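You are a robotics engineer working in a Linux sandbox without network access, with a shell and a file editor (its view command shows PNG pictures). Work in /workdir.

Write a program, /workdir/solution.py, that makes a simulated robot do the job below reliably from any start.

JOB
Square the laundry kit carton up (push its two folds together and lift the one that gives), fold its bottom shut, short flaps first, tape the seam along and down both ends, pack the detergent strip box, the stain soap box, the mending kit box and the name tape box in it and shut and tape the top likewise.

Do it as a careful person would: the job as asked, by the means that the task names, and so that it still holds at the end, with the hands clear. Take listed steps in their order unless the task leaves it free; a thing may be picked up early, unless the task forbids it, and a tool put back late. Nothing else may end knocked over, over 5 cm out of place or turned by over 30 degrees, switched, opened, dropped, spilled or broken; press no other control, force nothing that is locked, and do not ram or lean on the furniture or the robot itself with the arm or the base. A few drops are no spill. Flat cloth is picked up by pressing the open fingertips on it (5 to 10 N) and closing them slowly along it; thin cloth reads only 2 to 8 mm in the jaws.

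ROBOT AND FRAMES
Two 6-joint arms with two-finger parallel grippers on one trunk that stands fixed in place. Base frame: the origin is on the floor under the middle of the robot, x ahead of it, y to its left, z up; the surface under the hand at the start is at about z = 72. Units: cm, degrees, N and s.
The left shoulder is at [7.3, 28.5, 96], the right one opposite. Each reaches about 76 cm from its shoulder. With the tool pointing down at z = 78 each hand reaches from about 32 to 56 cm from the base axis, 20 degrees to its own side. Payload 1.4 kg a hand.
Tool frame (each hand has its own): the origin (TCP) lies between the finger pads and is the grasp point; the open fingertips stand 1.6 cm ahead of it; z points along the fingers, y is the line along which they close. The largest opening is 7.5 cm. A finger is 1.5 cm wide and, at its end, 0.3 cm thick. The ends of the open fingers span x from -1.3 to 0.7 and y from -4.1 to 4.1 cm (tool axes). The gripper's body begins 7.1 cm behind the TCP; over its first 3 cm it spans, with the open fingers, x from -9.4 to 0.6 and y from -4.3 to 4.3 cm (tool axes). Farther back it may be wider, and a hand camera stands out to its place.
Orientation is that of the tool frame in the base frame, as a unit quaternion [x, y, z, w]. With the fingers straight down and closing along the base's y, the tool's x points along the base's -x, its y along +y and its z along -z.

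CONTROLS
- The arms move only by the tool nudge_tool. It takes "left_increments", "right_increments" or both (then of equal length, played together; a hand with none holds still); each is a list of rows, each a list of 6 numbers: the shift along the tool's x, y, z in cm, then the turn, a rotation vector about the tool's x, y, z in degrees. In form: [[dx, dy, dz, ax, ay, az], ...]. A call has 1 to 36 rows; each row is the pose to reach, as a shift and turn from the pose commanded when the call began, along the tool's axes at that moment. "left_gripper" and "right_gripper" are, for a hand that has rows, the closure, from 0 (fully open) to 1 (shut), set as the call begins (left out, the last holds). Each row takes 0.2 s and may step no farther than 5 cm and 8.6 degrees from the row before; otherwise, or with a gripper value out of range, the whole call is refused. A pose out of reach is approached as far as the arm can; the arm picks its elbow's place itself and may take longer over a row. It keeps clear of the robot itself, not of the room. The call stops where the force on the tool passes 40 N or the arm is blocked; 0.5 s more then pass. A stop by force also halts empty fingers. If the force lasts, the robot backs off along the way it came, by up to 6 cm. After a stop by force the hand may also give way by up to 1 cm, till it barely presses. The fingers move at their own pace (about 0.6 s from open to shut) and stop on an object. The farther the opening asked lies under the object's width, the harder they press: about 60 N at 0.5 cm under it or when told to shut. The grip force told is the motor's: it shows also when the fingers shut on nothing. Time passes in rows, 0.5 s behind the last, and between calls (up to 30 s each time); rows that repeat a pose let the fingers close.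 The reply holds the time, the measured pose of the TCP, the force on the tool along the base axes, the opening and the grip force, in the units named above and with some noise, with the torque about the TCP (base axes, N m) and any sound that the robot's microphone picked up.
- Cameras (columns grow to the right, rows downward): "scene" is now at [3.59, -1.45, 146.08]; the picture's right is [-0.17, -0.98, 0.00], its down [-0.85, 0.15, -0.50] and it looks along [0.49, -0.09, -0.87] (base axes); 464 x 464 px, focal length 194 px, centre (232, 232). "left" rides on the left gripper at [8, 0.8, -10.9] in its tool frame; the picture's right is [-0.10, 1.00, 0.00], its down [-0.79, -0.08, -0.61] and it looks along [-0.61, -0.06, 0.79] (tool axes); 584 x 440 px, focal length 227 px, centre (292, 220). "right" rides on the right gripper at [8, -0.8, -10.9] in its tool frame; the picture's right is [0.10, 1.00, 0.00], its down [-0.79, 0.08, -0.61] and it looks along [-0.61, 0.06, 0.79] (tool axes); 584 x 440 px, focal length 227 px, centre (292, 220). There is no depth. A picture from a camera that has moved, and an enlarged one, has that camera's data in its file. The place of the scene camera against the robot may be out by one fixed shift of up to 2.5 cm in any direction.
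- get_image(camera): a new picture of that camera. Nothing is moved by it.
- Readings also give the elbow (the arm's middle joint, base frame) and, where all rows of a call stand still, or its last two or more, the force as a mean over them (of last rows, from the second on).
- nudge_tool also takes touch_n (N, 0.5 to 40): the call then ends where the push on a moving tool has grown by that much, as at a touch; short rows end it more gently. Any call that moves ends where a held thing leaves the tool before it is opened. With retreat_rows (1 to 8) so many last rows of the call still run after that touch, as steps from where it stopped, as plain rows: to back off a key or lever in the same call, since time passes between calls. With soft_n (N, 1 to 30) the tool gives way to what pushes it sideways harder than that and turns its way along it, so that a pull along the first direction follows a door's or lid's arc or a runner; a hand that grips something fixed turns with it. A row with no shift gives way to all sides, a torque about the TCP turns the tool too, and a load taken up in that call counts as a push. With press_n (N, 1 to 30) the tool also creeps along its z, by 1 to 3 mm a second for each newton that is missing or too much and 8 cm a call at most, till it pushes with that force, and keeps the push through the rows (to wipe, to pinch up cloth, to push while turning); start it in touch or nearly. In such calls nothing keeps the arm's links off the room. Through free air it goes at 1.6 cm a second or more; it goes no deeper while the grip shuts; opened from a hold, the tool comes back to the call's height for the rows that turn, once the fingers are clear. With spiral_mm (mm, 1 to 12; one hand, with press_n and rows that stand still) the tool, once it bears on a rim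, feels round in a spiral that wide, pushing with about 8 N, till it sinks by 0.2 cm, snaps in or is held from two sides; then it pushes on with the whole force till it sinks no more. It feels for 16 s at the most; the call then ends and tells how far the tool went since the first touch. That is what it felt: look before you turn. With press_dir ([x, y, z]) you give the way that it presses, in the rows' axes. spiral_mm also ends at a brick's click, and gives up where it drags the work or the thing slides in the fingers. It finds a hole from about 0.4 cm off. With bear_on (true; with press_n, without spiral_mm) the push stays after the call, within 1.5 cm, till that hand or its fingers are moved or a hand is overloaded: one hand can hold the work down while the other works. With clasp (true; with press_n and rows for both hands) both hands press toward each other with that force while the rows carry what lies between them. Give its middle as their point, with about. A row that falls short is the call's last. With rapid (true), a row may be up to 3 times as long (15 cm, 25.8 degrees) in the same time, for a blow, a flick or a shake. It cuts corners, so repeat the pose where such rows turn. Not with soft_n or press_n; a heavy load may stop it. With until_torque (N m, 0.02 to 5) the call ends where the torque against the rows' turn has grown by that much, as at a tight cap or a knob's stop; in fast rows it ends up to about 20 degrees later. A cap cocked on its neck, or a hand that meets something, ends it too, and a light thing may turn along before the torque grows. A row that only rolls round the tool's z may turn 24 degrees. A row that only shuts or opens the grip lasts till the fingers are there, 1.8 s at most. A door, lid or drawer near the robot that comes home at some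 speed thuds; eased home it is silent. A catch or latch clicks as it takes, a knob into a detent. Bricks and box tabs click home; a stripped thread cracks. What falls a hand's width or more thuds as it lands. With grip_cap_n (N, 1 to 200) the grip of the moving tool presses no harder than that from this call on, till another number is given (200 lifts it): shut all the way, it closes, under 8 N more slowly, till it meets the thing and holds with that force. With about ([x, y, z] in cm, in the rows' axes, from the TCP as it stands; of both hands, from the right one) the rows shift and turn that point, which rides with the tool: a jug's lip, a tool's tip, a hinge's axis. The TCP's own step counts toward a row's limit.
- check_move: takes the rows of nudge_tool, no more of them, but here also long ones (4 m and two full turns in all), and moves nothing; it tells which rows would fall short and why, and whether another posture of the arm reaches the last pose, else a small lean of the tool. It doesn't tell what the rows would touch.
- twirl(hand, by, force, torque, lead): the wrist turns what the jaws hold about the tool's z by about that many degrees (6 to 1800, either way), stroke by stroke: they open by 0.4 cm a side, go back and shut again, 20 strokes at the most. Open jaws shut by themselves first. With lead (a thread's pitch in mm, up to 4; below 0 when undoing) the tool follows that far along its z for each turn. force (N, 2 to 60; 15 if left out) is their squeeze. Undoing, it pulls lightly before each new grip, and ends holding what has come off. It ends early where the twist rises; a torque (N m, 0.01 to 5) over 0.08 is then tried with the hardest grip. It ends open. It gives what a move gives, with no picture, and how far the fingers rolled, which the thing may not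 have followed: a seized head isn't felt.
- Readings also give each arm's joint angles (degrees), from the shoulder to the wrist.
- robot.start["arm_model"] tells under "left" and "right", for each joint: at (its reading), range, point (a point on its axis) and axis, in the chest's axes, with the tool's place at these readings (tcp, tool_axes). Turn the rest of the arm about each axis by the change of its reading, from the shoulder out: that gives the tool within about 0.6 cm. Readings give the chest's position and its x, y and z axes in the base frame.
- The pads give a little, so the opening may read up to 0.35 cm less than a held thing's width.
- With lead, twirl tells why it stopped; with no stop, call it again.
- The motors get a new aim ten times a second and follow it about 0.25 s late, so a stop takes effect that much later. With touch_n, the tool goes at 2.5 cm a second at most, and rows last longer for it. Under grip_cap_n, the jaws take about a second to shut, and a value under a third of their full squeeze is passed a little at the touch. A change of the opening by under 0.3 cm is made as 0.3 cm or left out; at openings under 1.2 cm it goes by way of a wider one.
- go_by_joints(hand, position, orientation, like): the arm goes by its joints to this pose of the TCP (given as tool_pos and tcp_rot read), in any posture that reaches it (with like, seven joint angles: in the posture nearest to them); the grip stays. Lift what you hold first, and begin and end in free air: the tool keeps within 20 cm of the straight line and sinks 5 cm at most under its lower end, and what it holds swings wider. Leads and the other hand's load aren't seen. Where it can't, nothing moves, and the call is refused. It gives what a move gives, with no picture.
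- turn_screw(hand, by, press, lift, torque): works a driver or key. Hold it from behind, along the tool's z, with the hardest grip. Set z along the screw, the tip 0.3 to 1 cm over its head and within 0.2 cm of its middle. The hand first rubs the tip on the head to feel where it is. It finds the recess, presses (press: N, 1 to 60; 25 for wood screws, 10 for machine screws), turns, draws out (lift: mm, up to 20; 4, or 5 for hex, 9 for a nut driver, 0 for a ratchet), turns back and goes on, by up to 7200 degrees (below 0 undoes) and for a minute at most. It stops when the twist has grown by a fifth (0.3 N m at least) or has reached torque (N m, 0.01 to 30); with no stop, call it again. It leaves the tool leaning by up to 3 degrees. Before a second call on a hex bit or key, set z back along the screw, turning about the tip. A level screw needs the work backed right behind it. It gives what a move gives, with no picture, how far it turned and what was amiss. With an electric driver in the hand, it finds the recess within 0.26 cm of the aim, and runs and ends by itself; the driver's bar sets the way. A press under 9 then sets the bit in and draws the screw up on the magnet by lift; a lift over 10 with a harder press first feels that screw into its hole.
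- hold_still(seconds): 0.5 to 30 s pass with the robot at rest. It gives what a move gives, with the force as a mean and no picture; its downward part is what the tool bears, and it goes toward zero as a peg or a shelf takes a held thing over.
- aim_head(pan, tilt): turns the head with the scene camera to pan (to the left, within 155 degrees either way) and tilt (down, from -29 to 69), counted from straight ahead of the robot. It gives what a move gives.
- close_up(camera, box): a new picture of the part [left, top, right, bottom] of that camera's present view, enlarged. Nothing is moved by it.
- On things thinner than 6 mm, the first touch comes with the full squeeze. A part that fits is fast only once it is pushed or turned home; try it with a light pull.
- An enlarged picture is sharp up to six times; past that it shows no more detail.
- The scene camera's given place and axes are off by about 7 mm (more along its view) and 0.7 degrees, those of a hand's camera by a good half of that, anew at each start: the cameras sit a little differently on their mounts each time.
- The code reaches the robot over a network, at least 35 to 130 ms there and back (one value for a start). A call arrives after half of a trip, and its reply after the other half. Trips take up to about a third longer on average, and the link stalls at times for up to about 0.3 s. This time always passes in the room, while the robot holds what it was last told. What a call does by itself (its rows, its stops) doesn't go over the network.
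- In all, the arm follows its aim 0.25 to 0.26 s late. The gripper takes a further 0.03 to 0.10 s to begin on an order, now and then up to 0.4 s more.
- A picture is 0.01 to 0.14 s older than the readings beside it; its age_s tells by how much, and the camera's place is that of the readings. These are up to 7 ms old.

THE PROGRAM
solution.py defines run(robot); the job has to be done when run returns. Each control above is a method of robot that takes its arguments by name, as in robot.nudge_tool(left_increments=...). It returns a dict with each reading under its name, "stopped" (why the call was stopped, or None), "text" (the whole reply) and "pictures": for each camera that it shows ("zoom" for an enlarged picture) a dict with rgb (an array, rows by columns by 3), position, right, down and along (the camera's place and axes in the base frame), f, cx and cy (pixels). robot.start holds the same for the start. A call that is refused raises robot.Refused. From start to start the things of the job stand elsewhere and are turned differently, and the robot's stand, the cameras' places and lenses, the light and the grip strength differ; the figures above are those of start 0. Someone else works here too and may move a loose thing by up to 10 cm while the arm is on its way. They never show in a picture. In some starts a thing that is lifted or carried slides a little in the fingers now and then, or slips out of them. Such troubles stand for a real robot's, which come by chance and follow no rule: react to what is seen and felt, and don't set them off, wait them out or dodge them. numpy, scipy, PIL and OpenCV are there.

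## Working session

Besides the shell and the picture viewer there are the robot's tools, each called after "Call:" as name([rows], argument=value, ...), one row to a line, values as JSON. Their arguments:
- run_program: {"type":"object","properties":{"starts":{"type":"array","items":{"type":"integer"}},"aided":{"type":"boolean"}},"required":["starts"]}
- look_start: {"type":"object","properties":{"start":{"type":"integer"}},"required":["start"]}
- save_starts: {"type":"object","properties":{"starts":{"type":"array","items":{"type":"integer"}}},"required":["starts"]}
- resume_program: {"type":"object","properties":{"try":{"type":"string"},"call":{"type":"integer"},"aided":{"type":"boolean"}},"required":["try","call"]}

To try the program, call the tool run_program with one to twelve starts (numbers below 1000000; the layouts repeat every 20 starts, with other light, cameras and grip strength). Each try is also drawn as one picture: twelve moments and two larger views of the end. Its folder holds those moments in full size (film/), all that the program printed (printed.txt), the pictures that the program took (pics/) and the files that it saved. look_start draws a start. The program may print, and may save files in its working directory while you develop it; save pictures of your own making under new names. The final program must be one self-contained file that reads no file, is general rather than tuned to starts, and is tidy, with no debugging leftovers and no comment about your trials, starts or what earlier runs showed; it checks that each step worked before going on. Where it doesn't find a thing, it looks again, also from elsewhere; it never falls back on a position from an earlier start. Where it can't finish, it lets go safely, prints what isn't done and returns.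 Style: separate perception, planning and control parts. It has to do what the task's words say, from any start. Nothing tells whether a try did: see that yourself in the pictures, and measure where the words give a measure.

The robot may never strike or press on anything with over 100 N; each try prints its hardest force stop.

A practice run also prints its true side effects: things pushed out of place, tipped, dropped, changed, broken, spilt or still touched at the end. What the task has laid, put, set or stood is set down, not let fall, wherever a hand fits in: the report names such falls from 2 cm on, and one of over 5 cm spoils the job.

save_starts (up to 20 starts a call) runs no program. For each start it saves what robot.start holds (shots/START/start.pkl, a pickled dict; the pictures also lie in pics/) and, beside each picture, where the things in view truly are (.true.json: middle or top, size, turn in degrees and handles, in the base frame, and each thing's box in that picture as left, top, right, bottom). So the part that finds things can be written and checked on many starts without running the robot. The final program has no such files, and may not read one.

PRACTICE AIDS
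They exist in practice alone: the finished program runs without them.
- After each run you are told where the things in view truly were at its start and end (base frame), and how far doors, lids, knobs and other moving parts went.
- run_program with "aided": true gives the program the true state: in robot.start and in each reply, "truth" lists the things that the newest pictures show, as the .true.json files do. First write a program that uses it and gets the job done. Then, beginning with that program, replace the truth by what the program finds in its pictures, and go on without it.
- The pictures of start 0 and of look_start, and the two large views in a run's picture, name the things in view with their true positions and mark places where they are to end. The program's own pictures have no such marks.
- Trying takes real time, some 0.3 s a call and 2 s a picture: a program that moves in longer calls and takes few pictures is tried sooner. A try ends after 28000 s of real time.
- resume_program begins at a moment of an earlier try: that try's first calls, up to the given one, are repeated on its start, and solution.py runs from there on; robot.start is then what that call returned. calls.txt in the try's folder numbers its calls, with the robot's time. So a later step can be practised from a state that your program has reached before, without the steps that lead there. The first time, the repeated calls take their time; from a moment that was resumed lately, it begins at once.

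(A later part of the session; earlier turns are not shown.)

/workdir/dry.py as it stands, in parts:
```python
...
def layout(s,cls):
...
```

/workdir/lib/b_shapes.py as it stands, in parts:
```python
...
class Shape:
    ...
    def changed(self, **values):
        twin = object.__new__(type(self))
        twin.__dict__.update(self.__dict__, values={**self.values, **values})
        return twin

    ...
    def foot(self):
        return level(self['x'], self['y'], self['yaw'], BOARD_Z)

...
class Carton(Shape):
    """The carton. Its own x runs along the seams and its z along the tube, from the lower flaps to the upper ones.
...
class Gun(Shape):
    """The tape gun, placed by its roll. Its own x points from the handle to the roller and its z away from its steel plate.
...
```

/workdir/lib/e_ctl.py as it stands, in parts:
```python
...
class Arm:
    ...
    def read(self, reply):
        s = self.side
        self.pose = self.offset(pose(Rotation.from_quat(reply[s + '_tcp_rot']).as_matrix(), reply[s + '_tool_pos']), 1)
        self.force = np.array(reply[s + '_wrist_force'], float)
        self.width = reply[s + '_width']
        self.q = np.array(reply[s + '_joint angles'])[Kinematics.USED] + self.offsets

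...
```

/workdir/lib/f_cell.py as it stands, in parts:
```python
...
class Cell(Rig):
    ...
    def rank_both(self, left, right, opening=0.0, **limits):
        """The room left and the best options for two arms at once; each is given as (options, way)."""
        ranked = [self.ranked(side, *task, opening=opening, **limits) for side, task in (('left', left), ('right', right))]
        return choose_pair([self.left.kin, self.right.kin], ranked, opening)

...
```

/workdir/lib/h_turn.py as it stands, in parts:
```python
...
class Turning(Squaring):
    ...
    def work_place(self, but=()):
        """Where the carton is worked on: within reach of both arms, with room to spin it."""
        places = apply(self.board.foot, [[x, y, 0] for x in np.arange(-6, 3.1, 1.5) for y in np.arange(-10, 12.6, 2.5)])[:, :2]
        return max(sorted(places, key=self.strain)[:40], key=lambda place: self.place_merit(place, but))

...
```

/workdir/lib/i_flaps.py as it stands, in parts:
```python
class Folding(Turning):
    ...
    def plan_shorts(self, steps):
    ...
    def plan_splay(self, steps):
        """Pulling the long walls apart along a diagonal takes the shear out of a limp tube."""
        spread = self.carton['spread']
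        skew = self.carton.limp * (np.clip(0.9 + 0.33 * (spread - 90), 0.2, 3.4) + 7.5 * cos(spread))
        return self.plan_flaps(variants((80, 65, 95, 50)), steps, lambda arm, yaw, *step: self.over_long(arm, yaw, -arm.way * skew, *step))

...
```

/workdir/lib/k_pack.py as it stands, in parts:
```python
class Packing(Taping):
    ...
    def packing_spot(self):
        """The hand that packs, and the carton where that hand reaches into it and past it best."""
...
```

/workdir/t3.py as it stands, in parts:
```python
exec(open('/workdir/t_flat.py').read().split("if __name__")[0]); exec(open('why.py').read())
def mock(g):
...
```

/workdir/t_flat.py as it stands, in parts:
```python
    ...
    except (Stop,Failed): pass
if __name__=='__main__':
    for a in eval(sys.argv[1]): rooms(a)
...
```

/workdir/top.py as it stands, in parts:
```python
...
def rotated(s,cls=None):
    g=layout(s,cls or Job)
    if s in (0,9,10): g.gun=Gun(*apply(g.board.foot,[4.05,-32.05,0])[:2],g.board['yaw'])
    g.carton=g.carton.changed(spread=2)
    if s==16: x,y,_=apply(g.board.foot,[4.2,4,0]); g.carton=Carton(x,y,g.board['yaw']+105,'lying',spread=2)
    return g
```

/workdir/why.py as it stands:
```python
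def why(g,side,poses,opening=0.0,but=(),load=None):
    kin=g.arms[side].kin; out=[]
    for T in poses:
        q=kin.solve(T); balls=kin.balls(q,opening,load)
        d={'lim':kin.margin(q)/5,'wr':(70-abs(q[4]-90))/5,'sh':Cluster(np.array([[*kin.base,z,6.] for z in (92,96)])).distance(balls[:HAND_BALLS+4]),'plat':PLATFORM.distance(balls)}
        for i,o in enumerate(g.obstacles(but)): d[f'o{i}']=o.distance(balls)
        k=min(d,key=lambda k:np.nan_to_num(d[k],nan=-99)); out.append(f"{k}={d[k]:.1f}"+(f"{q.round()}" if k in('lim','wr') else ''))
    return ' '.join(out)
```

```bash
cd /workdir && cat > t4.py <<'EOF'
exec(open('/workdir/t_flat.py').read().split("if __name__")[0]); exec(open('why.py').read())
def check(g):
    out=[]
    def plan_both(left,right,least=-0.5,**limits):
        l,*c=g.rank_both(left,right,**limits); out.append(round(l,1)); return c
    g.plan_both=plan_both
    c=g.carton
    g.plan_splay(((4.4,10.5,42),(4.4,5.5,42))+g.SPLAY)
    g.carton=c.changed(**{'long+':-12,'long-':-12})
    g.plan_shorts(g.FLARE)
    g.carton=c
    return out
for s in (0,9,10):
    g=rotated(s); g.gun=Gun(26,-45,43); g.packets={}
    p=g.work_place()
    g.carton=Carton(*p,0,'upright'); side,sp=g.packing_spot()
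    print(s,p.round(),side,sp.foot[:2,3].round(),sp['yaw'])
    for x,y,yaw in ((sp['x'],sp['y'],sp['yaw']),(*p,0),(*p,-19),(*p,-33),(sp['x']+2,sp['y']+3,sp['yaw'])):
        g.carton=Carton(x,y,yaw,'upright'); print('  ',round(x),round(y),yaw,check(g))
for s in (1,2,3,4,5,6,7,8,11,12,13,14,15,16,17,18,19):
    g=layout(s,Job); p=g.work_place()
    g.carton=Carton(*p,0,'upright'); side,sp=g.packing_spot()
    g.carton=Carton(sp['x'],sp['y'],sp['yaw'],'upright'); print(s,p.round(),side,sp.foot[:2,3].round(),sp['yaw'],check(g))
EOF
python3 t4.py; sed -n 1,250p lib/h_turn.py
```

```text
0 [ 35. -16.] right [ 28. -26.] -35.0
   28 -26 -35.0 [np.float64(2.3), np.float64(0.3)]
   35 -16 0 [np.float64(4.0), np.float64(0.8)]
   35 -16 -19 [np.float64(4.0), np.float64(1.1)]
   35 -16 -33 [np.float64(4.0), np.float64(2.4)]
   30 -23 -35.0 [np.float64(3.6), np.float64(0.3)]
9 [ 36. -16.] right [ 30. -27.] -33.0
   30 -27 -33.0 [np.float64(3.8), np.float64(-0.2)]
   36 -16 0 [np.float64(4.0), np.float64(1.1)]
   36 -16 -19 [np.float64(4.0), np.float64(1.3)]
   36 -16 -33 [np.float64(4.0), np.float64(3.3)]
   32 -24 -33.0 [np.float64(4.0), np.float64(0.3)]
10 [ 36. -15.] right [ 31. -25.] -32.0
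   31 -25 -32.0 [np.float64(3.7), np.float64(0.3)]
   36 -15 0 [np.float64(4.0), np.float64(1.2)]
   36 -15 -19 [np.float64(4.0), np.float64(1.5)]
   36 -15 -33 [np.float64(4.0), np.float64(3.3)]
   33 -22 -32.0 [np.float64(3.8), np.float64(0.6)]
1 [34. -9.] left [33. -3.] -22 [np.float64(4.0), np.float64(0.3)]
2 [37. -8.] left [36. -2.] -22 [np.float64(4.0), np.float64(1.7)]
3 [36. -8.] left [38. -5.] -34 [np.float64(4.0), np.float64(4.0)]
4 [ 36. -10.] left [37. -4.] -22 [np.float64(2.9), np.float64(2.6)]
5 [36. -9.] left [37. -6.] -34 [np.float64(4.0), np.float64(3.9)]
6 [ 34. -15.] left [35. -9.] -22 [np.float64(4.0), np.float64(0.8)]
7 [37. -9.] left [36. -3.] -22 [np.float64(4.0), np.float64(1.6)]
8 [ 38. -11.] left [ 39. -11.] -22 [np.float64(4.0), np.float64(4.0)]
11 [ 36. -10.] left [ 35. -10.] -34 [np.float64(3.8), np.float64(2.7)]
12 [ 36. -10.] left [36. -4.] -28 [np.float64(4.0), np.float64(1.8)]
13 [37. -9.] left [36. -3.] -22 [np.float64(4.0), np.float64(1.1)]
14 [ 36. -10.] left [38. -4.] -28 [np.float64(4.0), np.float64(3.8)]
15 [ 36. -10.] left [35. -7.] -34 [np.float64(3.9), np.float64(2.5)]
16 [ 36. -10.] left [35. -7.] -28 [np.float64(4.0), np.float64(1.7)]
17 [36. -8.] left [35. -2.] -22 [np.float64(4.0), np.float64(1.0)]
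18 [37. -9.] left [38. -3.] -22 [np.float64(4.0), np.float64(3.5)]
19 [ 37. -10.] left [36. -4.] -22 [np.float64(4.0), np.float64(1.2)]


class Pinch:
    """One of two fingertips that carry the carton between them.

    `stages` lists the carton's motion so far and the hand's turn (a rotation vector), which it follows in part.
    The wall rises `height` above the fingertip, and the hand comes and goes `clear` cm out from it."""

    def __init__(self, arm, point, normal, stages, height, clear):
        self.arm, self.point, self.normal, self.stages, self.height, self.clear = arm, point, normal, stages, height, clear
        self.toward = heading(-stages[len(stages) // 2][0][:3, :3] @ normal)
        self.azimuth = heading(point - [*arm.kin.base, 0])

    def pose(self, yaw, lean, veer, share, stage=0, out=0.0, up=0.0, force=0.0):
        motion, turn = self.stages[stage]
        normal = motion[:3, :3] @ self.normal
        R = spun(share * turn * Z) @ spun(turn * (1, 1, 0)) @ leant(self.azimuth + yaw, lean, self.toward + veer)
        T = tip_at(R, apply(motion, self.point) + normal * (bulge(R, -normal, self.height) + out) + up * Z)
        return self.arm.kin.straining(T, -force * normal) if force else T

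    def task(self, leans, veers, shares):
        options, last = [], len(self.stages) - 1
        for cost, choice in variants((0, 30, -30, 60, -60, 90, -90), leans, veers, shares):
            off = [apply(self.pose(*choice, k), TIP) - apply(self.stages[k][0], self.point) for k in (0, last)]
            options.append((0.5 * cost + 2.5 * max(0.0, np.linalg.norm(off, axis=1).max() - 0.9), choice))
        return options, lambda *c: [self.pose(*c, 0, self.clear, 5), *(self.pose(*c, k, 0, 0, 7) for k in range(0, last + 1, 2)),
                                    self.pose(*c, last, self.clear, 5)]


HANGING = 35.0  # the tube's tilt when it hangs from a hinge of its roof


class Turning(Squaring):
    """Moving the carton about, standing it up and turning it over."""

    def clearance(self, carton, but=()):
        """How far a carton would be from the other things, the platform and from overhanging the board."""
        T, half = carton.bounds()
        grid = np.array(list(itertools.product(np.linspace(-1, 1, 7), np.linspace(-1, 1, 7), (-0.95, -0.3, 0.4, 1))))
        balls = np.column_stack([apply(T, grid * half), np.zeros(len(grid))])
        over = np.abs(apply(inv(self.board.foot), balls[:, :3])[:, 0]).max() - 16.5
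        return min(5.0 - over, *(obstacle.distance(balls) for obstacle in [PLATFORM, *self.obstacles([self.carton, *but])]))

    def spinning_room(self, place, but=()):
        return min(self.clearance(Carton(*place, yaw, 'stilts'), but) for yaw in range(0, 180, 30))

    def strain(self, place):
        """The cost of working at a place: for being off the best one, and far from the left shoulder."""
        return 0.12 * np.linalg.norm((place - WORK_PLACE) * (2, 1)) + 0.6 * max(0.0, math.dist(place, self.left.kin.base) - 53)

    def place_merit(self, place, but=()):
        return min(self.spinning_room(place, but), 3.0) - self.strain(place)

    def work_place(self, but=()):
        """Where the carton is worked on: within reach of both arms, with room to spin it."""
        places = apply(self.board.foot, [[x, y, 0] for x in np.arange(-6, 3.1, 1.5) for y in np.arange(-10, 12.6, 2.5)])[:, :2]
        return max(sorted(places, key=self.strain)[:40], key=lambda place: self.place_merit(place, but))

    def leftward(self, point):
        """The direction in which two hands best face each other across a point."""
        return unit(unit([*(self.left.kin.base - point[:2]), 0]) - unit([*(self.right.kin.base - point[:2]), 0]))

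    def plan_carry(self, points, stages, height, *options):
        """The room left, and both hands' pinches with their choices, for taking two opposite points through stages."""
        normal = unit(points[0] - points[1])
        way = 1 if (stages[len(stages) // 2][0][:3, :3] @ normal) @ self.leftward(points.mean(0)) > 0 else -1
        flare = max(0.0, *(-self.carton[name] for name in Carton.UPPER))
        pinches = [Pinch(arm, point, sign * normal, stages, height, 3 + 0.7 * FLAP * sin(flare))
                   for arm, point, sign in zip(self.arms.values(), points[::way], (way, -way))]
        left, *choices = self.rank_both(*(pinch.task(*options) for pinch in pinches), but=[self.carton])
        return left, pinches, choices

    def carry(self, pinches, choices, squeeze):
        """Close two fingertips on the carton, take it through their stages and let go."""
        def poses(*where):
            return [pinch.pose(*choice, *where) for pinch, choice in zip(pinches, choices)]

        last, clear = len(pinches[0].stages) - 1, pinches[0].clear
        self.go_both(*poses(0, clear, 5), 0.0)
        self.confirm(self.carton)
        self.move(*poses(0, clear - 0.5), speed=10)
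        self.servo(*poses(0, 0.8), tries=1, speed=6)
        asked = squeeze
        for attempt in range(4):
            self.move(*poses(0, 0, 0, asked), speed=4, hold=3)
            felt = np.mean([pinch.arm.force @ pinch.normal for pinch in pinches])
            print('  pinch', round(asked, 1), round(felt, 1), round(np.linalg.norm(self.left.tip - self.right.tip), 1))
            if felt > 0.8 * squeeze or attempt == 3 or self.carton.limp:
                break
            asked += min(squeeze - felt + 1, 0.55 * squeeze)
        ways = zip(*(poses(k, 0, 0, asked) for k in range(1, last + 1)))
        if self.move(*map(list, ways), speed=6, spin=22, hold=2):
            away = unit(self.left.tip - self.right.tip)
            self.move(*([shifted(arm.pose, 3 * arm.way * away + up * Z) for up in (0, 5)] for arm in self.arms.values()), speed=8)
        else:
            self.move(*poses(last, clear - 1.5), speed=4)
            self.move(*poses(last, clear, 5), speed=12)

    def plan_shift(self, start, goal):
        """The best plan for carrying the standing carton from start to goal."""
        turn, plans = goal['yaw'] - start['yaw'], []
        stages = [(level(*(start.foot[:2, 3] * (1 - s) + goal.foot[:2, 3] * s), start['yaw'] + turn * s, BOARD_Z + up) @ inv(start.foot),
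                   Z * turn * (s - 0.5)) for s, up in zip((0, 0.02, 0.25, 0.5, 0.75, 0.98, 1), (0, 0.7, 0.7, 0.7, 0.7, 0.7, 0))]
        rise = start.bounds()[1][2] * 2 - start.rim
        skew = start.limp * (np.clip(0.6 - 0.025 * turn, 0, 1.5) - 7.5 * cos(start['spread']))  # this diagonal keeps the walls square
        for axis in (0, 1):
            normal = start.foot[:3, axis]
            if abs(stages[3][0][:3, :3] @ normal @ self.leftward(goal.foot[:3, 3])) > 0.45:
                points = start.foot[:3, 3] + (start.rim - 3) * Z + np.outer((1, -1), normal * HALF[axis] + skew * start.foot[:3, 1 - axis])
                plans.append(self.plan_carry(points, stages, 3 + rise, (38, 28, 50), (0, 30, -30), (0.6, 0.9, 0.3)))
        return max(plans, key=lambda plan: plan[0], default=(-99, None, None))

    def plan_stage(self, x, y, turn):
        """The carton after the next stage on its way to a place and through a turn, and the plan for that stage."""
        start, plans = self.carton, []
        here, middle = start.foot[:2, 3], self.work_place()
        stages = [((x, y), share) for share in (1, 0.7, 0.45)] + [(middle, share) for share in (1, 0.7, 0.45, 0.2)]
        if math.dist(here, middle) > 3:
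            stages += [(place, share) for place in ((x, y), middle, (here + middle) / 2) for share in (0, -0.25, 0.3)]
        for self.margin, least in ((0.0, 0.0), (-3.0, -0.4)):
            for place, share in stages:
                step = start.changed(x=place[0], y=place[1], yaw=start['yaw'] + share * turn, spread=90)
                plans.append((*self.plan_shift(start, step), step, self.margin))
                if plans[-1][0] > least:
                    return plans[-1][1:4]
        left, pinches, choices, step, self.margin = max(plans, key=lambda plan: plan[0] + 0.3 * plan[4])
        if left < -1.5:
            self.margin = 0.0
            raise Stuck('the hands cannot shift the carton')
        return pinches, choices, step

    def shift_to(self, x, y, yaw, within=(2.5, 9.0)):
        """Carry the standing carton to a place, stage by stage; True if it had to be moved.

        `yaw` less the present one is the whole turn."""
        for tries in range(7):
            turn = yaw - self.carton['yaw']
            if math.dist((x, y), self.carton.foot[:2, 3]) < within[0] and abs(turn) < within[1]:
                return tries > 0
            pinches, choices, step = self.plan_stage(x, y, turn / math.ceil(max(abs(turn), 1) / 100))
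            self.carry(pinches, choices, 5.0 if self.packets else 9.0)
            self.margin = 0.0
            self.find_carton(step, 5, 20)
        raise Upset('the carton does not get to its place')

    def plan_tipping(self, toward, place, turn, pinch, reach, height, roll=56.0):
        """A plan for tipping the carton toward a heading so that it ends at a place, turned a little.

        It tips about the foot edge `reach` ahead of its middle; `pinch` is how far ahead of that middle and how high
        the short walls are held, and `height` how high its middle stands."""
        start = level(self.carton['x'], self.carton['y'], toward, BOARD_Z)
        edge, middle, stages = np.array([reach, 0, 0]), np.array([0, 0, height]), []
        down = level(*place, toward + turn, BOARD_Z) @ pose(p=[-height, 0, 0])
        landing = apply(down, rot(Y, roll) @ (middle - edge))
        for angle, s, up in ((0, 0, 0), (0.15 * roll, 0.1, 0.6), (0.4 * roll, 0.3, 1), (0.7 * roll, 0.6, 1), (roll, 1, 1),
                             (roll, 1, -0.2), (0.7 * roll + 27, 1, -0.3), (0.35 * roll + 58, 1, -0.3), (90, 1, -0.1)):
            R = rot(Z, toward + turn * s) @ rot(Y, angle)
            foot = down[:3, 3] if s == 1 else apply(start, middle) * (1 - s) + landing * s - R @ (middle - edge)
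            motion = pose(R, [*foot[:2], BOARD_Z + up]) @ pose(p=-edge) @ inv(start)
            stages.append((motion, R[:, 1] * (min(angle, roll) - roll / 2) + Z * turn * (s - 0.5)))
        points = apply(start, [[pinch[0], side * HALF[0], pinch[1]] for side in (1, -1)])
        return self.plan_carry(points, stages, 12, (55, 45, 65, 35), (0, 20, -20, 40, -40), (0.6,))

    def turn_over(self, place):
        """Tip the carton from its stilts onto a long wall, and on to its shut end."""
        lower, upper = dict.fromkeys(Carton.LOWER, 90), dict.fromkeys(Carton.UPPER, 90)
        for _ in range(4):
            if self.carton.stance == 'upright':
                return
            if self.carton.stance == 'stilts':
                self.shift_to(*place, self.carton['yaw'] + wrapped(heading(self.leftward(place)) - self.carton['yaw'], 180), (5, 15))
                ways, tipping = (self.carton['yaw'] - 90, self.carton['yaw'] + 90), ((-5, 14), HALF[1], WALL + FLAP)
            else:
                ways, tipping = (self.carton['yaw'] - 90,), ((-3.3, 8), WALL + PLY, HALF[1])
            turn = np.clip(wrapped(heading(self.leftward(place)) - self.carton['yaw'], 180), -20, 20)
            plans = {toward: self.plan_tipping(toward, place, turn, *tipping) for toward in ways}
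            toward = max(plans, key=lambda toward: plans[toward][0])
            print('  tip', {round(k): round(v[0], 1) for k, v in plans.items()})
            if plans[toward][0] < -0.5:
                raise Failed('the hands cannot tip the carton')
            self.carry(*plans[toward][1:], 9.0)
            yaw = toward + turn + 90
            stances = [Carton(*place, yaw, 'lying', **upper), Carton(*place, yaw, 'upright', **lower), Carton(*place, yaw, 'stilts', **upper)]
            self.find_carton(stances.pop(self.carton.stance == 'lying'), 9, 20, stances)
        if self.carton.stance != 'upright':
            raise Upset('the carton has not turned over')

    def raising(self, place, toward):
        """The poses of the lying tube's middle as it is lifted by its near end, swung round and pivoted upright."""
        lying, reach = self.carton, WALL + FLAP

        def tilted(edge, yaw, tilt, up=0.0):
            return level(*edge, yaw, BOARD_Z + up) @ pose(rot(Y, tilt)) @ pose(p=[-reach, 0, HALF[1]])

        yaw, edge = lying['yaw'] - 90, place - HALF[1] * rot(Z, toward)[:2, 0]
        start = tilted(lying.foot[:2, 3] + reach * rot(Z, yaw)[:2, 0], yaw, 0)
        hanging, stages = tilted(edge, toward, HANGING, 1.5), [start]
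        for s, tilt, up in ((0, 16, 0), (0, HANGING, 1.5), (0.33, HANGING, 1.5), (0.67, HANGING, 1.5)):
            T = tilted((0, 0), yaw + wrapped(toward - yaw) * s, tilt, up)
            T[:2, 3] = start[:2, 3] * (1 - s) + hanging[:2, 3] * s
            stages.append(T)
        return stages + [hanging] + [tilted(edge, toward, tilt) for tilt in np.linspace(HANGING, 90, 7)]

    def stand_up(self, place):
        """Take the lying tube by the roof's near flap, let it hang, and pivot it upright on its far end."""
        lying, plans = self.carton, []
        aims = [(toward, *(place + share * (lying.foot[:2, 3] - place) + (ahead, 0))) for share, ahead in ((0, 0), (0.8, 0), (0.8, 3))
                for toward in (-80, -72, -90, 70, 80)]
        stages = {aim: self.raising(np.array(aim[1:]), aim[0]) for aim in aims}
        hull = np.array(list(itertools.product(np.linspace(-1, 1, 9), np.linspace(-1, 1, 5), (-1, 1)))) * [WALL + FLAP, *HALF]
        hulls = {aim: np.column_stack([np.vstack([apply(T, hull) for T in way]), np.zeros(len(way) * len(hull))]) for aim, way in stages.items()}
        free = {aim: min(obstacle.distance(balls[len(hull):]) for obstacle in [PLATFORM, *self.obstacles([lying])]) for aim, balls in hulls.items()}
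        costs = {aim: max(0.0, 2 - free[aim]) + 0.1 * (i % 5) + 1.0 * (i > 4) for i, aim in enumerate(aims)}

        def way(along, veer, roll, bend, aim):
            z, y = rot(Z, veer) @ X, Z * roll
            grip = pose(np.column_stack([np.cross(y, z), y, z]), [-WALL - FLAP + 2.4, along, HALF[1] - PLY])
            start, bends = stages[aim][0], [bend, bend - 6] + [24] * 5 + [22, 20, 17, 14, 11, 8]
            bent = start @ shifted(turned(grip, Y, bend, grip[:3, 3]), 0.8 * Z)
            held = [T @ turned(grip, Y, angle, [-WALL, 0, HALF[1]]) for T, angle in zip(stages[aim], bends)]
            return [shifted(bent, -3.2 * start[:3, 0] + 3.5 * Z), shifted(bent, -2.3 * start[:3, 0]), bent, *held, shifted(held[-1], 4 * Z)]

        for side, arm in self.arms.items():
            options = variants(np.array([3, 0, 5.5, -3]) * arm.way, np.array([35, 50, 20, 62, 0]) * -arm.way, (1, -1), (30, 37, 44))
            options = [(0.5 * cost + 0.03 * choice[3] + costs[aim], (*choice, aim)) for cost, choice in options for aim in sorted(aims, key=costs.get)[:8]]
            plans.append((*self.ranked(side, options, way, 5.0, but=[lying])[0][:3], side))
        _, left, choice, side = max(plans, key=lambda plan: plan[0])
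        print('  stand', side, round(left, 1), np.array(choice[:4]), np.round(choice[4]), round(free[choice[4]], 1))
        if left < -1.5:
            raise Failed('no hand can stand the carton up')
        arm, poses = self.arms[side], way(*choice)
        self.make_way(self.other(side).side, np.vstack([*arm.kin.balls(arm.kin.solve(np.array(poses)), OPEN), hulls[choice[4]][::3]]))
        self.go(side, poses[0], 5.0)
        self.confirm(lying)
        self.reach(**{side: poses[1:3]}, speed=8)
        self.move(**{side: poses[3]}, speed=3, grip={side: 0.0}, hold=2)
        self.move(**{side: poses[4:9]}, speed=8, spin=25, hold=3)
        self.move(**{side: shifted(poses[9], -2.5 * Z)}, speed=1.5, touch_n=4)
        low = np.clip(arm.aim[2, 3] - poses[9][2, 3], -2.5, 1.0) - 0.15
        self.move(**{side: [shifted(T, low * Z * k) for T, k in zip(poses[10:-1], (1, 1, 0.9, 0.7, 0.4, 0))]}, speed=5)
        self.move(**{side: shifted(arm.aim, -2 * Z)}, speed=2, touch_n=4)
        self.move(**{side: arm.aim}, grip={side: 4.0}, hold=3)
        self.move(**{side: shifted(arm.aim, 7 * Z)}, speed=10)
        toward, x, y = choice[4]
        self.find_carton(Carton(x, y, toward - 90, 'stilts'), 9, 20, [lying, lying.changed(x=x, y=y, yaw=toward + 90)])
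        if self.carton.stance == 'lying':
            raise Upset('the carton has fallen back')
```

```bash
cd /workdir && cat lib/g_square.py && sed -n 60,214p lib/e_ctl.py
```

```text
# ======================================================================================
# Skills
# ======================================================================================

LYING_X = 40.0
WORK_PLACE = np.array([36.5, -9.0])


class Folds:
    """The fingertips' poses at the two folds of a lying tube; B is a frame under its floor wall, with y to the left.

    A pose begins with the hand's turn and lean; `angle` is that of the walls, and `force` the push toward the other fold."""
    GIVE = 19.5  # the degrees by which a wrist joint yields under the most that it can bear

    def __init__(self, B, left, right):
        self.B, self.kins, self.floors = B, (left.kin, right.kin), [0.0, 0.0]

    def left(self, turn, lean, tilt, angle=0.0, out=0.0, up=0.0, force=0.0, down=0.0):
        R = rot(X, -np.interp(angle, (35, 85), (tilt, 33))) @ tool_down(turn, lean)
        return self.kins[0].straining(self.B @ tip_at(R, [0, 11.3 + out, self.floors[0] + up]), -force * self.B[:3, 1] - down * Z)

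    def right(self, turn, lean, angle, depth, out=0.0, up=0.0, force=0.0):
        R = rot(X, np.interp(depth, (0.5, 1.3), (0.08 * angle - 2, 13 - 0.05 * angle))) @ tool_down(turn, lean + 0.1 * angle)
        fold = np.array([0, -11, 2 * PLY]) + rot(X, -angle) @ [0, -15.1, -2 * PLY]
        T = self.B @ tip_at(R, fold - Y * (bulge(R, Y, depth) + out) + Z * (self.floors[1] + up - depth))
        return self.kins[1].straining(T, force * self.B[:3, 1])

    def overload(self, *choice):
        """The cost of pushing hard with the left hand held like this."""
        kin = self.kins[0]
        free, strained = kin.solve(np.array([self.left(*choice), self.left(*choice, 0, 0, 0, 31, 4)]))
        return 0.5 * max(0.0, np.nan_to_num(np.abs(strained - free).max(), nan=40) - self.GIVE + 1) + 0.3 * np.clip(6 - kin.margin(strained), 0, 15)


class Squaring(Cell):
    """Opening the flat carton into a square tube."""
    FACE = np.array([-0.3, 0.95, -0.6])  # where the finger's side bears on a wall
    ARC = (20, 17), (29, 13), (41, 10), (55, 7), (70, 5), (85, 3)  # the walls' angle and the push that it takes

    def square_up(self):
        for attempt, push in enumerate(((27, 7), (29, 10), (25, 5), (30, 7), (23, 8), (28, 4), (30, 11))):
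            if self.carton['spread'] < 10:
                self.bring_out()
            if self.carton['spread'] < 60 and not self.raise_fold(*push):
                self.find_tube(self.carton, 10, 15)
                continue
            self.overfold(min(10 + 7 * attempt, 30))
            if self.carton['spread'] > 86 - attempt:
                return
        raise Failed('the carton is not squared up')

    def floor_wall(self, carton=None):
        """A frame under the wall that the tube lies on, x along the tube and y to the left."""
        carton = carton or self.carton
        return carton.foot @ pose(rot(Z, -90), [7.5 * cos(carton['spread']), 0, 0])

    def farthest(self, thing):
        """How far a thing reaches beyond the board's middle line."""
        return apply(inv(self.board.foot), thing.corners())[:, 0].max()

    @staticmethod
    def crowding(thing, others):
        """By how much a flat thing is too near to some obstacles."""
        T, half = thing.bounds()
        outline = apply(T, list(itertools.product(*np.linspace(-half[:2], half[:2], 9).T, (0.5 - half[2],))))
        return max(0.0, *(1 - other.distance(np.column_stack([outline, np.zeros(len(outline))])) for other in others))

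    def slide_out(self, carton):
        """How far the flat carton is slid away from the robot before it is opened."""
        B = self.floor_wall(carton)
        return np.clip((LYING_X - B[0, 3]) / B[0, 0], 0, max(0.0, 19.8 - self.farthest(carton)))

    def shove(self, thing, cost, lengths):
        """Push a flat thing by an edge with a fingertip, in the way that lowers its `cost` most; returns it as it should then lie."""
        gyration, edges = thing.edges()
        body = Cluster(thing.balls() - [0, 0, 0, 0.8]) if isinstance(thing, Gun) else Block(*thing.bounds())

        def moved(point, normal, _, length):
            lever = np.cross(point, normal)[2]
            advance = length / (1 + lever ** 2 / gyration)
            turn = math.degrees(advance * lever / gyration)
            x, y, _ = apply(thing.foot, rot(Z, turn / 2) @ normal * advance)
            return thing.changed(x=x, y=y, yaw=thing['yaw'] + turn)

        def way(push, yaw, lean, toward):
            (point, normal, top, length), R = push, leant(yaw, lean, toward)
            depth = min(0.75 * top, 1.6)
            behind = bulge(R, thing.foot[:3, :3] @ normal, depth)
            steps = (0, -1.3, top), (0, behind + 1.6, top + 1.2), (0, behind + 1.6, top - depth), *((s, behind, top - depth) for s in (0, 0.5, 1))
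            return [tip_at(R, apply(moved(*push[:3], s * length).foot, point - normal * out + up * Z)) for s, out, up in steps]

        pushes, plans = sorted(((*edge, length) for edge in edges for length in lengths), key=lambda push: cost(moved(*push))), []
        for push in (push for push in pushes if cost(moved(*push)) < cost(thing) - 0.3):
            for side, arm in self.arms.items():
                azimuth = heading(apply(thing.foot, push[0])[:2] - arm.kin.base)
                options = variants([push], azimuth + np.array([0, 45, -45, 90, -90]), (10, 22, 34, 45, 55), (azimuth, azimuth - 45 * arm.way, 180))
                merit, left, choice, _ = self.ranked(side, options, way, but=[thing], touch=[body])[0]
                plans.append((min(left, 2.0) + 0.1 * merit, left, choice, side))
            if max(plan[1] for plan in plans) > 2.0:
                break
        _, left, choice, side = max(plans, key=lambda plan: plan[0], default=(0, -99, None, None))
        if left < -0.5:
            raise Stuck(f'the {thing.name} cannot be pushed within reach')
        push = choice[0]
        print('  shove', thing.name[:5], side, round(left, 1), push[0].round(1), push[3], np.round(choice[1:]), round(cost(thing), 1), round(cost(moved(*push)), 1))
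        self.stroke(side, thing, way(*choice))
        return moved(*push)

    def stroke(self, side, thing, way):
        """Feel for a flat thing's top, go down beside it and push it along."""
        arm = self.arms[side]
        self.make_way(self.other(side).side, arm.kin.balls(arm.kin.solve(np.array(way))))
        self.go(side, shifted(way[0], 4 * Z), 0.0)
        self.confirm(thing)
        self.servo(**{side: shifted(way[0], 1.8 * Z)}, tries=2, speed=6)
        self.move(**{side: shifted(arm.aim, -3.2 * Z)}, speed=2, touch_n=5)
        lag = arm.aim[:3, 3] - arm.pose[:3, 3] + np.clip(arm.tip[2] - apply(way[0], TIP)[2], -0.8, 0.8) * Z
        print('  stroke', lag.round(1), arm.force.round(), end=' ')
        self.move(**{side: [shifted(way[0], lag + 1.2 * Z), shifted(way[1], lag)]}, speed=5)
        if not self.move(**{side: [shifted(T, lag) for T in way[2:]]}, speed=3.5, hold=2):
            self.servo(**{side: way[-1]}, tries=2, within=0.6, limit=12, sideways=True, speed=3.5)
        print((arm.tip - apply(way[-1], TIP)).round(1), arm.force.round())
        self.move(**{side: [between(arm.aim, shifted(way[-2], lag), 0.2), shifted(arm.aim, 7 * Z)]}, speed=8)

    def plan_folds(self, carton):
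        """The room that the hands have at the folds of a lying tube, and how each is best held there."""
        folds = Folds(self.floor_wall(carton), self.left, self.right)
        standing = Block(*self.tube_on(folds.B[:3, 3], carton['yaw'], 90).bounds())
        options = [(cost + folds.overload(*choice), choice) for cost, choice in variants((0, 12), (10, 0, 20, 30), (13, 22, 30))]
        _, left, l, _ = self.ranked('left', options, lambda *c: [folds.left(*c, 85), folds.left(*c, 85, 1, 5)], but=self.loose(), touch=[standing])[0]
        _, right, r, _ = self.ranked('right', variants((0, -12, 12, -25, 25), (15, 8, 0, -7)),
                                     lambda *c: [folds.right(*c, *step) for step in ((2, 0.5, 1.3), (2, 0.5, 0, 0, 30), (12, 0.5, 0, 0, 30), (90, 2))],
                                     but=[self.carton])[0]
        rising = apply(folds.B, [[self.slide_out(carton) - WALL - FLAP, y - 15.2 * cos(angle), 15.2 * sin(angle) + 2 * PLY]
                                 for y in (-11.3, 11.3) for angle in range(24, 60, 5)])
        return min(left - folds.overload(*l), right, 0.5 + PLATFORM.distance(np.column_stack([rising, np.zeros(len(rising))]))), l, r

    def bring_out(self):
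        """Push the flat carton to where the hands get at both its folds; True if it had to be moved."""
        if self.plan_folds(self.carton)[0] > 1.2:
            return False
        goals = [self.carton.changed(x=x, y=y, yaw=self.board['yaw'] + 90 + turn) for turn in range(-36, 37, 6) for x, y, _ in
                 apply(self.board.foot, [[x, y, 0] for x in (-1, 1, 3, 5) for y in (-2, 1, 4, 7, 9)])]
        goal = max((goal for goal in goals if self.farthest(goal) < 22), key=lambda goal: min(self.plan_folds(goal)[0], 2.8)
                   - np.dot(gap(goal.foot, self.carton.foot), (0.05, 0.005)))

        def cost(carton):
            return (np.linalg.norm(apply(carton.foot - goal.foot, np.outer((18, -18), X))) + max(0.0, self.farthest(carton) - 22.5)
                    + self.crowding(carton, [Cluster(self.gun.balls())]))

        for pushes in range(10):
            try:
                self.find_tube(self.shove(self.carton, cost, (2.5, 4.5, 6.5)), 8, 25)
            except Stuck:
                break
            print('  bring', apply(inv(self.board.foot), self.carton.foot[:3, 3]).round(1), round(self.carton['yaw'] - self.board['yaw'] - 90), self.plan_folds(self.carton))
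            if self.plan_folds(self.carton)[0] > 2.0 - 0.15 * pushes or cost(self.carton) < 2.0:
                break
        return True

    def find_tube(self, expected, span, turn):
        self.carton = expected
        floor = self.floor_wall()[:3, 3]
        views = self.watch(expected)
        tubes = [self.tube_on(floor, expected['yaw'], spread) for spread in (2, 20, 40, 60, 76, 90, 104)]
        tubes = [search(tube, views, (span, 4), turn, 1.6)[0] for tube in tubes]
        best = max(tubes, key=lambda tube: quality(tube, views, 0.8))
        best = scan(fitted(best, views, 2, 4)[0], 'spread', best['spread'] + np.arange(-8, 9, 2), views)
        self.carton, rating = fitted(best.changed(spread=max(best['spread'], 2)), views, 1, 2, spread=4)
        if rating < 0.5:
            self.find_carton(best, spread=10)

    @staticmethod
    def tube_on(floor, yaw, spread):
        x, y, _ = floor - rot(Z, yaw) @ X * 7.5 * cos(spread)
        return Carton(x, y, yaw, 'lying', spread=spread)

    def raise_fold(self, push, press):
        """Push the folds together and lift the right one till the walls stand; False if it did not give.

        The left fingertip is kept on the board with the force `press`, since it would hold the walls shut if it bore on the upper one.
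        A fingertip on the board has only just hold of the flat fold, so it lifts that once, then again with a deeper hold."""
        B, yaw, spread = self.floor_wall(), self.carton['yaw'], self.carton['spread']
        inward, flat = B[:3, 1], spread < 10
        outward = self.slide_out(self.carton)
        drift = np.clip(WORK_PLACE[1] + 2 - B[1, 3], min(apply(inv(B), self.board.foot[:3, 3])[1] + 1.5, 0.0), 0.0)
        first, folds = (2.0, 0.5) if flat else (spread, 2.2), Folds(B, self.left, self.right)
        left, right, floors, (free, l, r) = folds.left, folds.right, folds.floors, self.plan_folds(self.carton)
        print('  folds', round(free, 1), l, r)
        if free < -2.5:
            raise Failed('the hands have no room at the folds')

        def swing(*steps, **options):
            """Both hands through steps (angle, depth, force) of the fold's arc; True if they were stopped."""
            return self.move([left(*l, angle, 0, 0.003 * angle, max(force, 2), 2) for angle, _, force in steps],
                             [right(*r, angle, depth, 0, 0, force) for angle, depth, force in steps], **options)

        def give_up():
            self.move(*([shifted(arm.pose, up * Z + 1.5 * arm.way * inward) for up in (0.5, 7)] for arm in self.arms.values()), speed=8)
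            return False

        finger = np.vstack([placed(left(*l, angle, 1.7), hand_balls(0)) for angle in (0, 85)])
        if any(Block(*packet.bounds()).distance(finger) < 0.3 for packet in self.packets.values()):
            self.go('left', left(*l, 0, -0.5, 7), 0.0)
            self.move(left=[left(*l, 0, out, up) for out, up in ((-0.5, 1.7), (1.7, 1.4), (4.7, 1.2), (1, 3))], speed=5)
        self.go_both(left(*l, first[0], 1, 5), right(*r, *first, 1.3, 5), 0.0)
        self.confirm(self.carton)
        self.servo(left(*l, first[0], 1, 2), right(*r, *first, 1.3, 2 * flat), tries=2, speed=8)
        for i, arm in enumerate((self.left, self.right)[:1 + flat]):
            self.move(**{arm.side: shifted(arm.aim, -4 * Z)}, speed=2, touch_n=8)
            floors[i] = max(arm.tip[2] - BOARD_Z, -0.8)
        if max(floors) > 1.0:
            return give_up()
        self.move(left(*l, first[0], 1, 0, 0, 2), right(*r, *first, 1.1), speed=3, hold=1)
        swing((*first, 3), speed=3, hold=1)
        if flat:
            for angle, force, down, slide in ((3, 10, 2, 0), (3, 10, 2, outward), (2, 2, press, 0), (3, push, press, 0), (12, push, press, 0)):
                B = folds.B = B @ pose(p=slide * X)
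                self.carton = self.tube_on(B[:3, 3], yaw, 2)
                stopped = self.move(left(*l, 0, 0, 0, force, down), right(*r, angle, 0.5, 0, 0, force), speed=4 if angle < 5 else 2, hold=1)
                print('  push', force, round(self.left.tip[2] - BOARD_Z - floors[0], 2), self.left.force.round(), self.right.force.round())
                if stopped or (force > 5 and min(self.left.force @ inward, -self.right.force @ inward) < 0.5 * force):
                    return give_up()
            apart_flat = np.linalg.norm(self.left.tip - self.right.tip)
            if swing(*[(angle, 0.4, force) for angle, force in self.ARC[:3]], speed=5, hold=1):
                return give_up()
            if np.linalg.norm(self.left.tip - self.right.tip) > apart_flat:
                swing((20, 0.4, 14), (3, 0.4, 8), (2, 0.4, 0), speed=5)
                return give_up()
            if swing(*[(angle, 0.4, force) for angle, force in self.ARC[3:]], speed=5, hold=10):
                return give_up()
            self.move(left(*l, 85, 0, 0, 2, 2), [right(*r, *step) for step in ((60, 0.4, 1), (40, 0.4, 1.5), (22, 0.4, 2), (14, 2.0, 1.5))], speed=8, hold=6)
            swing((14, 2.0, 3), (14, 2.0, 16), speed=4, hold=1)
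        if swing(*[(angle, 1.3, force) for angle, force in self.ARC if angle > first[0]], speed=5) or np.linalg.norm(self.right.force) > 16:
            return give_up()
        self.move([left(*l, 85, out, 0.7, 3) for out in (0, drift)], [shifted(self.right.aim, out * inward) for out in (0, drift)], speed=4)
        self.carton = self.tube_on(apply(B, [0, drift, 0]), yaw, 85)
        self.left.busy = True
        return True

    def overfold(self, seconds, angle=146):
        """Lean the walls past the square, so that they spring back to it."""
        B = self.floor_wall()

        def right(yaw, lean, tilt, a, radius=14.3):
            R = rot(X, -tilt) @ tool_down(yaw, lean)
            return B @ tip_at(R, [0, -10.8 - radius * cos(a), radius * sin(a)], self.FACE)

        r = self.plan('right', variants((0, 15, -15), (28, 20, 36, 12), (25, 18, 10)),
                      lambda *c: [right(*c, a) for a in (70, 102, angle)], but=self.loose(), least=-1.5)
        if self.left.busy:
            self.left.busy = False
            self.move(right=right(*r, 102, 14.6), speed=4, spin=20)
            self.move(left=[shifted(self.left.aim, apply(B, v) - B[:3, 3]) for v in ([0, 3, 3], [0, 18, 13])], speed=10)
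        else:
            self.go('right', right(*r, 62, 19), 0.0)
            self.confirm(self.carton)
            self.move(right=[right(*r, 72, 14.8), right(*r, 102, 14.6)], speed=6)
        self.make_way('left', self.right.kin.balls(self.right.kin.solve(np.array([right(*r, a) for a in (110, angle)]))), 4)
        self.move(right=[right(*r, a) for a in (112, 125)], speed=5)
        self.move(right=[right(*r, a) for a in (138, angle + 8)], speed=2.5, touch_n=10)
        self.wait(seconds)
        self.move(right=[right(*r, a, 14.5) for a in (125, 110, 95, 85)] + [right(*r[:2], 10, 70, 17)], speed=6)
        self.move(right=shifted(self.right.aim, 5 * Z - 4 * B[:3, 1]))
        self.find_tube(self.tube_on(B[:3, 3], self.carton['yaw'], 90), 8, 10)

    def balls(self):
        return self.kin.balls(self.q, self.width, self.load)


class Rig:
    """The robot, commanded by absolute poses."""

    def __init__(self, robot):
        self.robot = robot
        self.left, self.right = Arm('left', robot.start), Arm('right', robot.start)
        self.arms = {'left': self.left, 'right': self.right}
        self.reply = robot.start
        self.heard = []

    def other(self, side):
        return self.right if side == 'left' else self.left

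    def call(self, name, **arguments):
        try:
            reply = getattr(self.robot, name)(**arguments)
        except self.robot.Refused as refusal:
            raise Refusal(f'a call was refused ({refusal})') from None
        if 'left_tool_pos' in reply:
            self.reply = reply
            for arm in self.arms.values():
                arm.read(reply)
        if reply.get('heard'):
            self.heard.append(str(reply['heard']))
        return reply

    def jump(self, side, aim):
        """Send an arm in free air to a near pose by its joints; False if that is refused."""
        arm = self.arms[side]
        told = arm.offset(aim, -1)
        try:
            self.call('go_by_joints', hand=side, position=told[:3, 3].tolist(),
                      orientation=Rotation.from_matrix(told[:3, :3]).as_quat().tolist(), like=self.reply[side + '_joint angles'])
        except Refusal:
            return False
        arm.aim, arm.astray = aim, False
        return True

    def settle(self, side):
        """After a stop, tell an arm in free air its aim afresh, so that the steps that follow count from a known pose."""
        arm = self.arms[side]
        if arm.astray or (arm.load is None and gap(arm.aim, arm.pose)[0] > 2.2):
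            if not self.jump(side, arm.kin.reachable(shifted(arm.pose, 0.5 * Z))):
                arm.aim = arm.pose.copy()

    def wait(self, seconds):
        self.call('hold_still', seconds=seconds)

    def move(self, left=None, right=None, speed=15.0, spin=35.0, grip=None, hold=0, **options):
        """Run the hands through their waypoints together; returns why it stopped early, or None."""
        paths = {side: [self.arms[side].aim, *self.arms[side].kin.reachable(np.reshape(way, (-1, 4, 4)))]
                 for side, way in (('left', left), ('right', right)) if way is not None}
        legs = max(len(path) for path in paths.values())
        paths = {side: path + [path[-1]] * (legs - len(path)) for side, path in paths.items()}
        rows = {side: [] for side in paths}
        for i in range(1, legs):
            gaps = [gap(path[i - 1], path[i]) for path in paths.values()]
            n = max(1, math.ceil(max(max(d / min(0.2 * speed, 4.5), a / min(0.2 * spin, 8.0)) for d, a in gaps) - 1e-6))
            for side, path in paths.items():
                rows[side] += [between(path[i - 1], path[i], (k + 1) / n) for k in range(n)]
        rows = {side: way + [way[-1]] * hold for side, way in rows.items()}
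        total = len(next(iter(rows.values())))
        size = math.ceil(total / math.ceil(total / 36))
        for first in range(0, total, size):
            why = self.play({side: way[first:first + size] for side, way in rows.items()}, grip or {}, options)
            if why:
                return why
        return None

    def reach(self, **arguments):
        """A move that has to get through."""
        if self.move(**arguments):
            raise Upset('an arm was held up')

    def play(self, rows, grip, options):
        arguments = dict(options)
        for side, way in rows.items():
            told = self.arms[side].offset(np.array([self.arms[side].aim] + way), -1)
            for i in range(1, len(told)):
                excess = max(np.divide(gap(told[i - 1], told[i]), (4.9, 8.5)))
                if excess > 1:
                    told[i] = between(told[i - 1], told[i], 1 / excess)
                    way[i - 1] = self.arms[side].offset(told[i], 1)
            steps = inv(told[0]) @ told[1:]
            arguments[side + '_increments'] = np.hstack([steps[:, :3, 3], rotvec(steps[:, :3, :3])]).round(3).tolist()
            if side in grip:
                arguments[side + '_gripper'] = float(np.clip(1 - grip[side] / OPEN, 0, 1))
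        reply = self.call('nudge_tool', **arguments)
        short = [key for key in reply if 'out of reach' in key]
        if short:
            self.wait(0.6)
        for side, way in rows.items():
            arm = self.arms[side]
            if any(side in key for key in short):
                arm.aim, arm.astray = arm.pose.copy(), True
            elif reply['stopped']:
                arm.aim, arm.astray = self.aim_after_stop(arm, [arm.aim] + way, reply['stopped']), True
            else:
                arm.aim = way[-1]
        for arm in self.arms.values():
            gone = f'({arm.side} hand): the held thing left' in str(reply['stopped'])
            if arm.load is not None and (gone or arm.width < 1.0):
                arm.load = None
                raise Slip(f'the {arm.held.name} has slipped out of the fingers')
        return reply['stopped'] or (str(reply[short[0]]) if short else None)

    @staticmethod
    def aim_after_stop(arm, rows, why):
        """After a touch the command lies on the rows, as far along as the tool got; else it lies at the tool."""
        if "on the row's line" not in why:
            return arm.pose.copy()
        last = min(int(re.search(r'row (\d+)', why).group(1)), len(rows) - 1)
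        near = [between(rows[i], rows[i + 1], s) for i in range(max(0, last - 4), last) for s in np.linspace(0, 1, 21)]
        return min(near, key=lambda T: np.hypot(*np.multiply(gap(T, arm.pose), (1, 0.1))))

    def servo(self, left=None, right=None, tries=3, within=0.3, limit=22.0, sideways=False, **options):
        """Bring the soft arms to poses by adding their present lag to the command; True when they got there."""
        goals = {side: T for side, T in (('left', left), ('right', right)) if T is not None}
        for _ in range(tries):
            aims = {}
            for side, T in goals.items():
                arm = self.arms[side]
                lag = arm.aim[:3, 3] - arm.pose[:3, 3]
                if sideways:
                    lag[2] = np.clip(lag[2], -0.8, 1.2)
                aims[side] = pose(arm.aim[:3, :3] @ arm.pose[:3, :3].T @ T[:3, :3], T[:3, 3] + lag)
            if self.move(**aims, **options):
                return False
            misses = [self.arms[side].tip - apply(T, TIP) for side, T in goals.items()]
            if max(np.linalg.norm(miss[:2] if sideways else miss) for miss in misses) < within:
                return True
            if max(np.linalg.norm(self.arms[side].force) for side in goals) > limit:
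                break
        return False

    def march(self, left=None, right=None, limit=16.0):
        """Push through waypoints one by one, making up for the arms' lag; False if that took too much force."""
        ways = {side: way for side, way in (('left', left), ('right', right)) if way is not None}
        for goals in zip(*ways.values()):
            self.servo(**dict(zip(ways, goals)), tries=2, within=0.6, limit=limit, sideways=True, speed=4)
            if self.reply['stopped'] or max(np.linalg.norm(self.arms[side].force) for side in ways) > limit:
                return False
        return True

    def follow(self, side, postures, goal, **options):
        """Move one arm along straight lines of its joints to a pose."""
        kin, way = self.arms[side].kin, []
        for a, b in zip(postures, postures[1:]):
            way += list(kin.forward(np.linspace(a, b, int(np.abs(b - a).max() / 5.5) + 2)[1:]))
        return self.move(**{side: way[:-1] + [goal]}, **{'speed': 22, 'spin': 42, **options})
```

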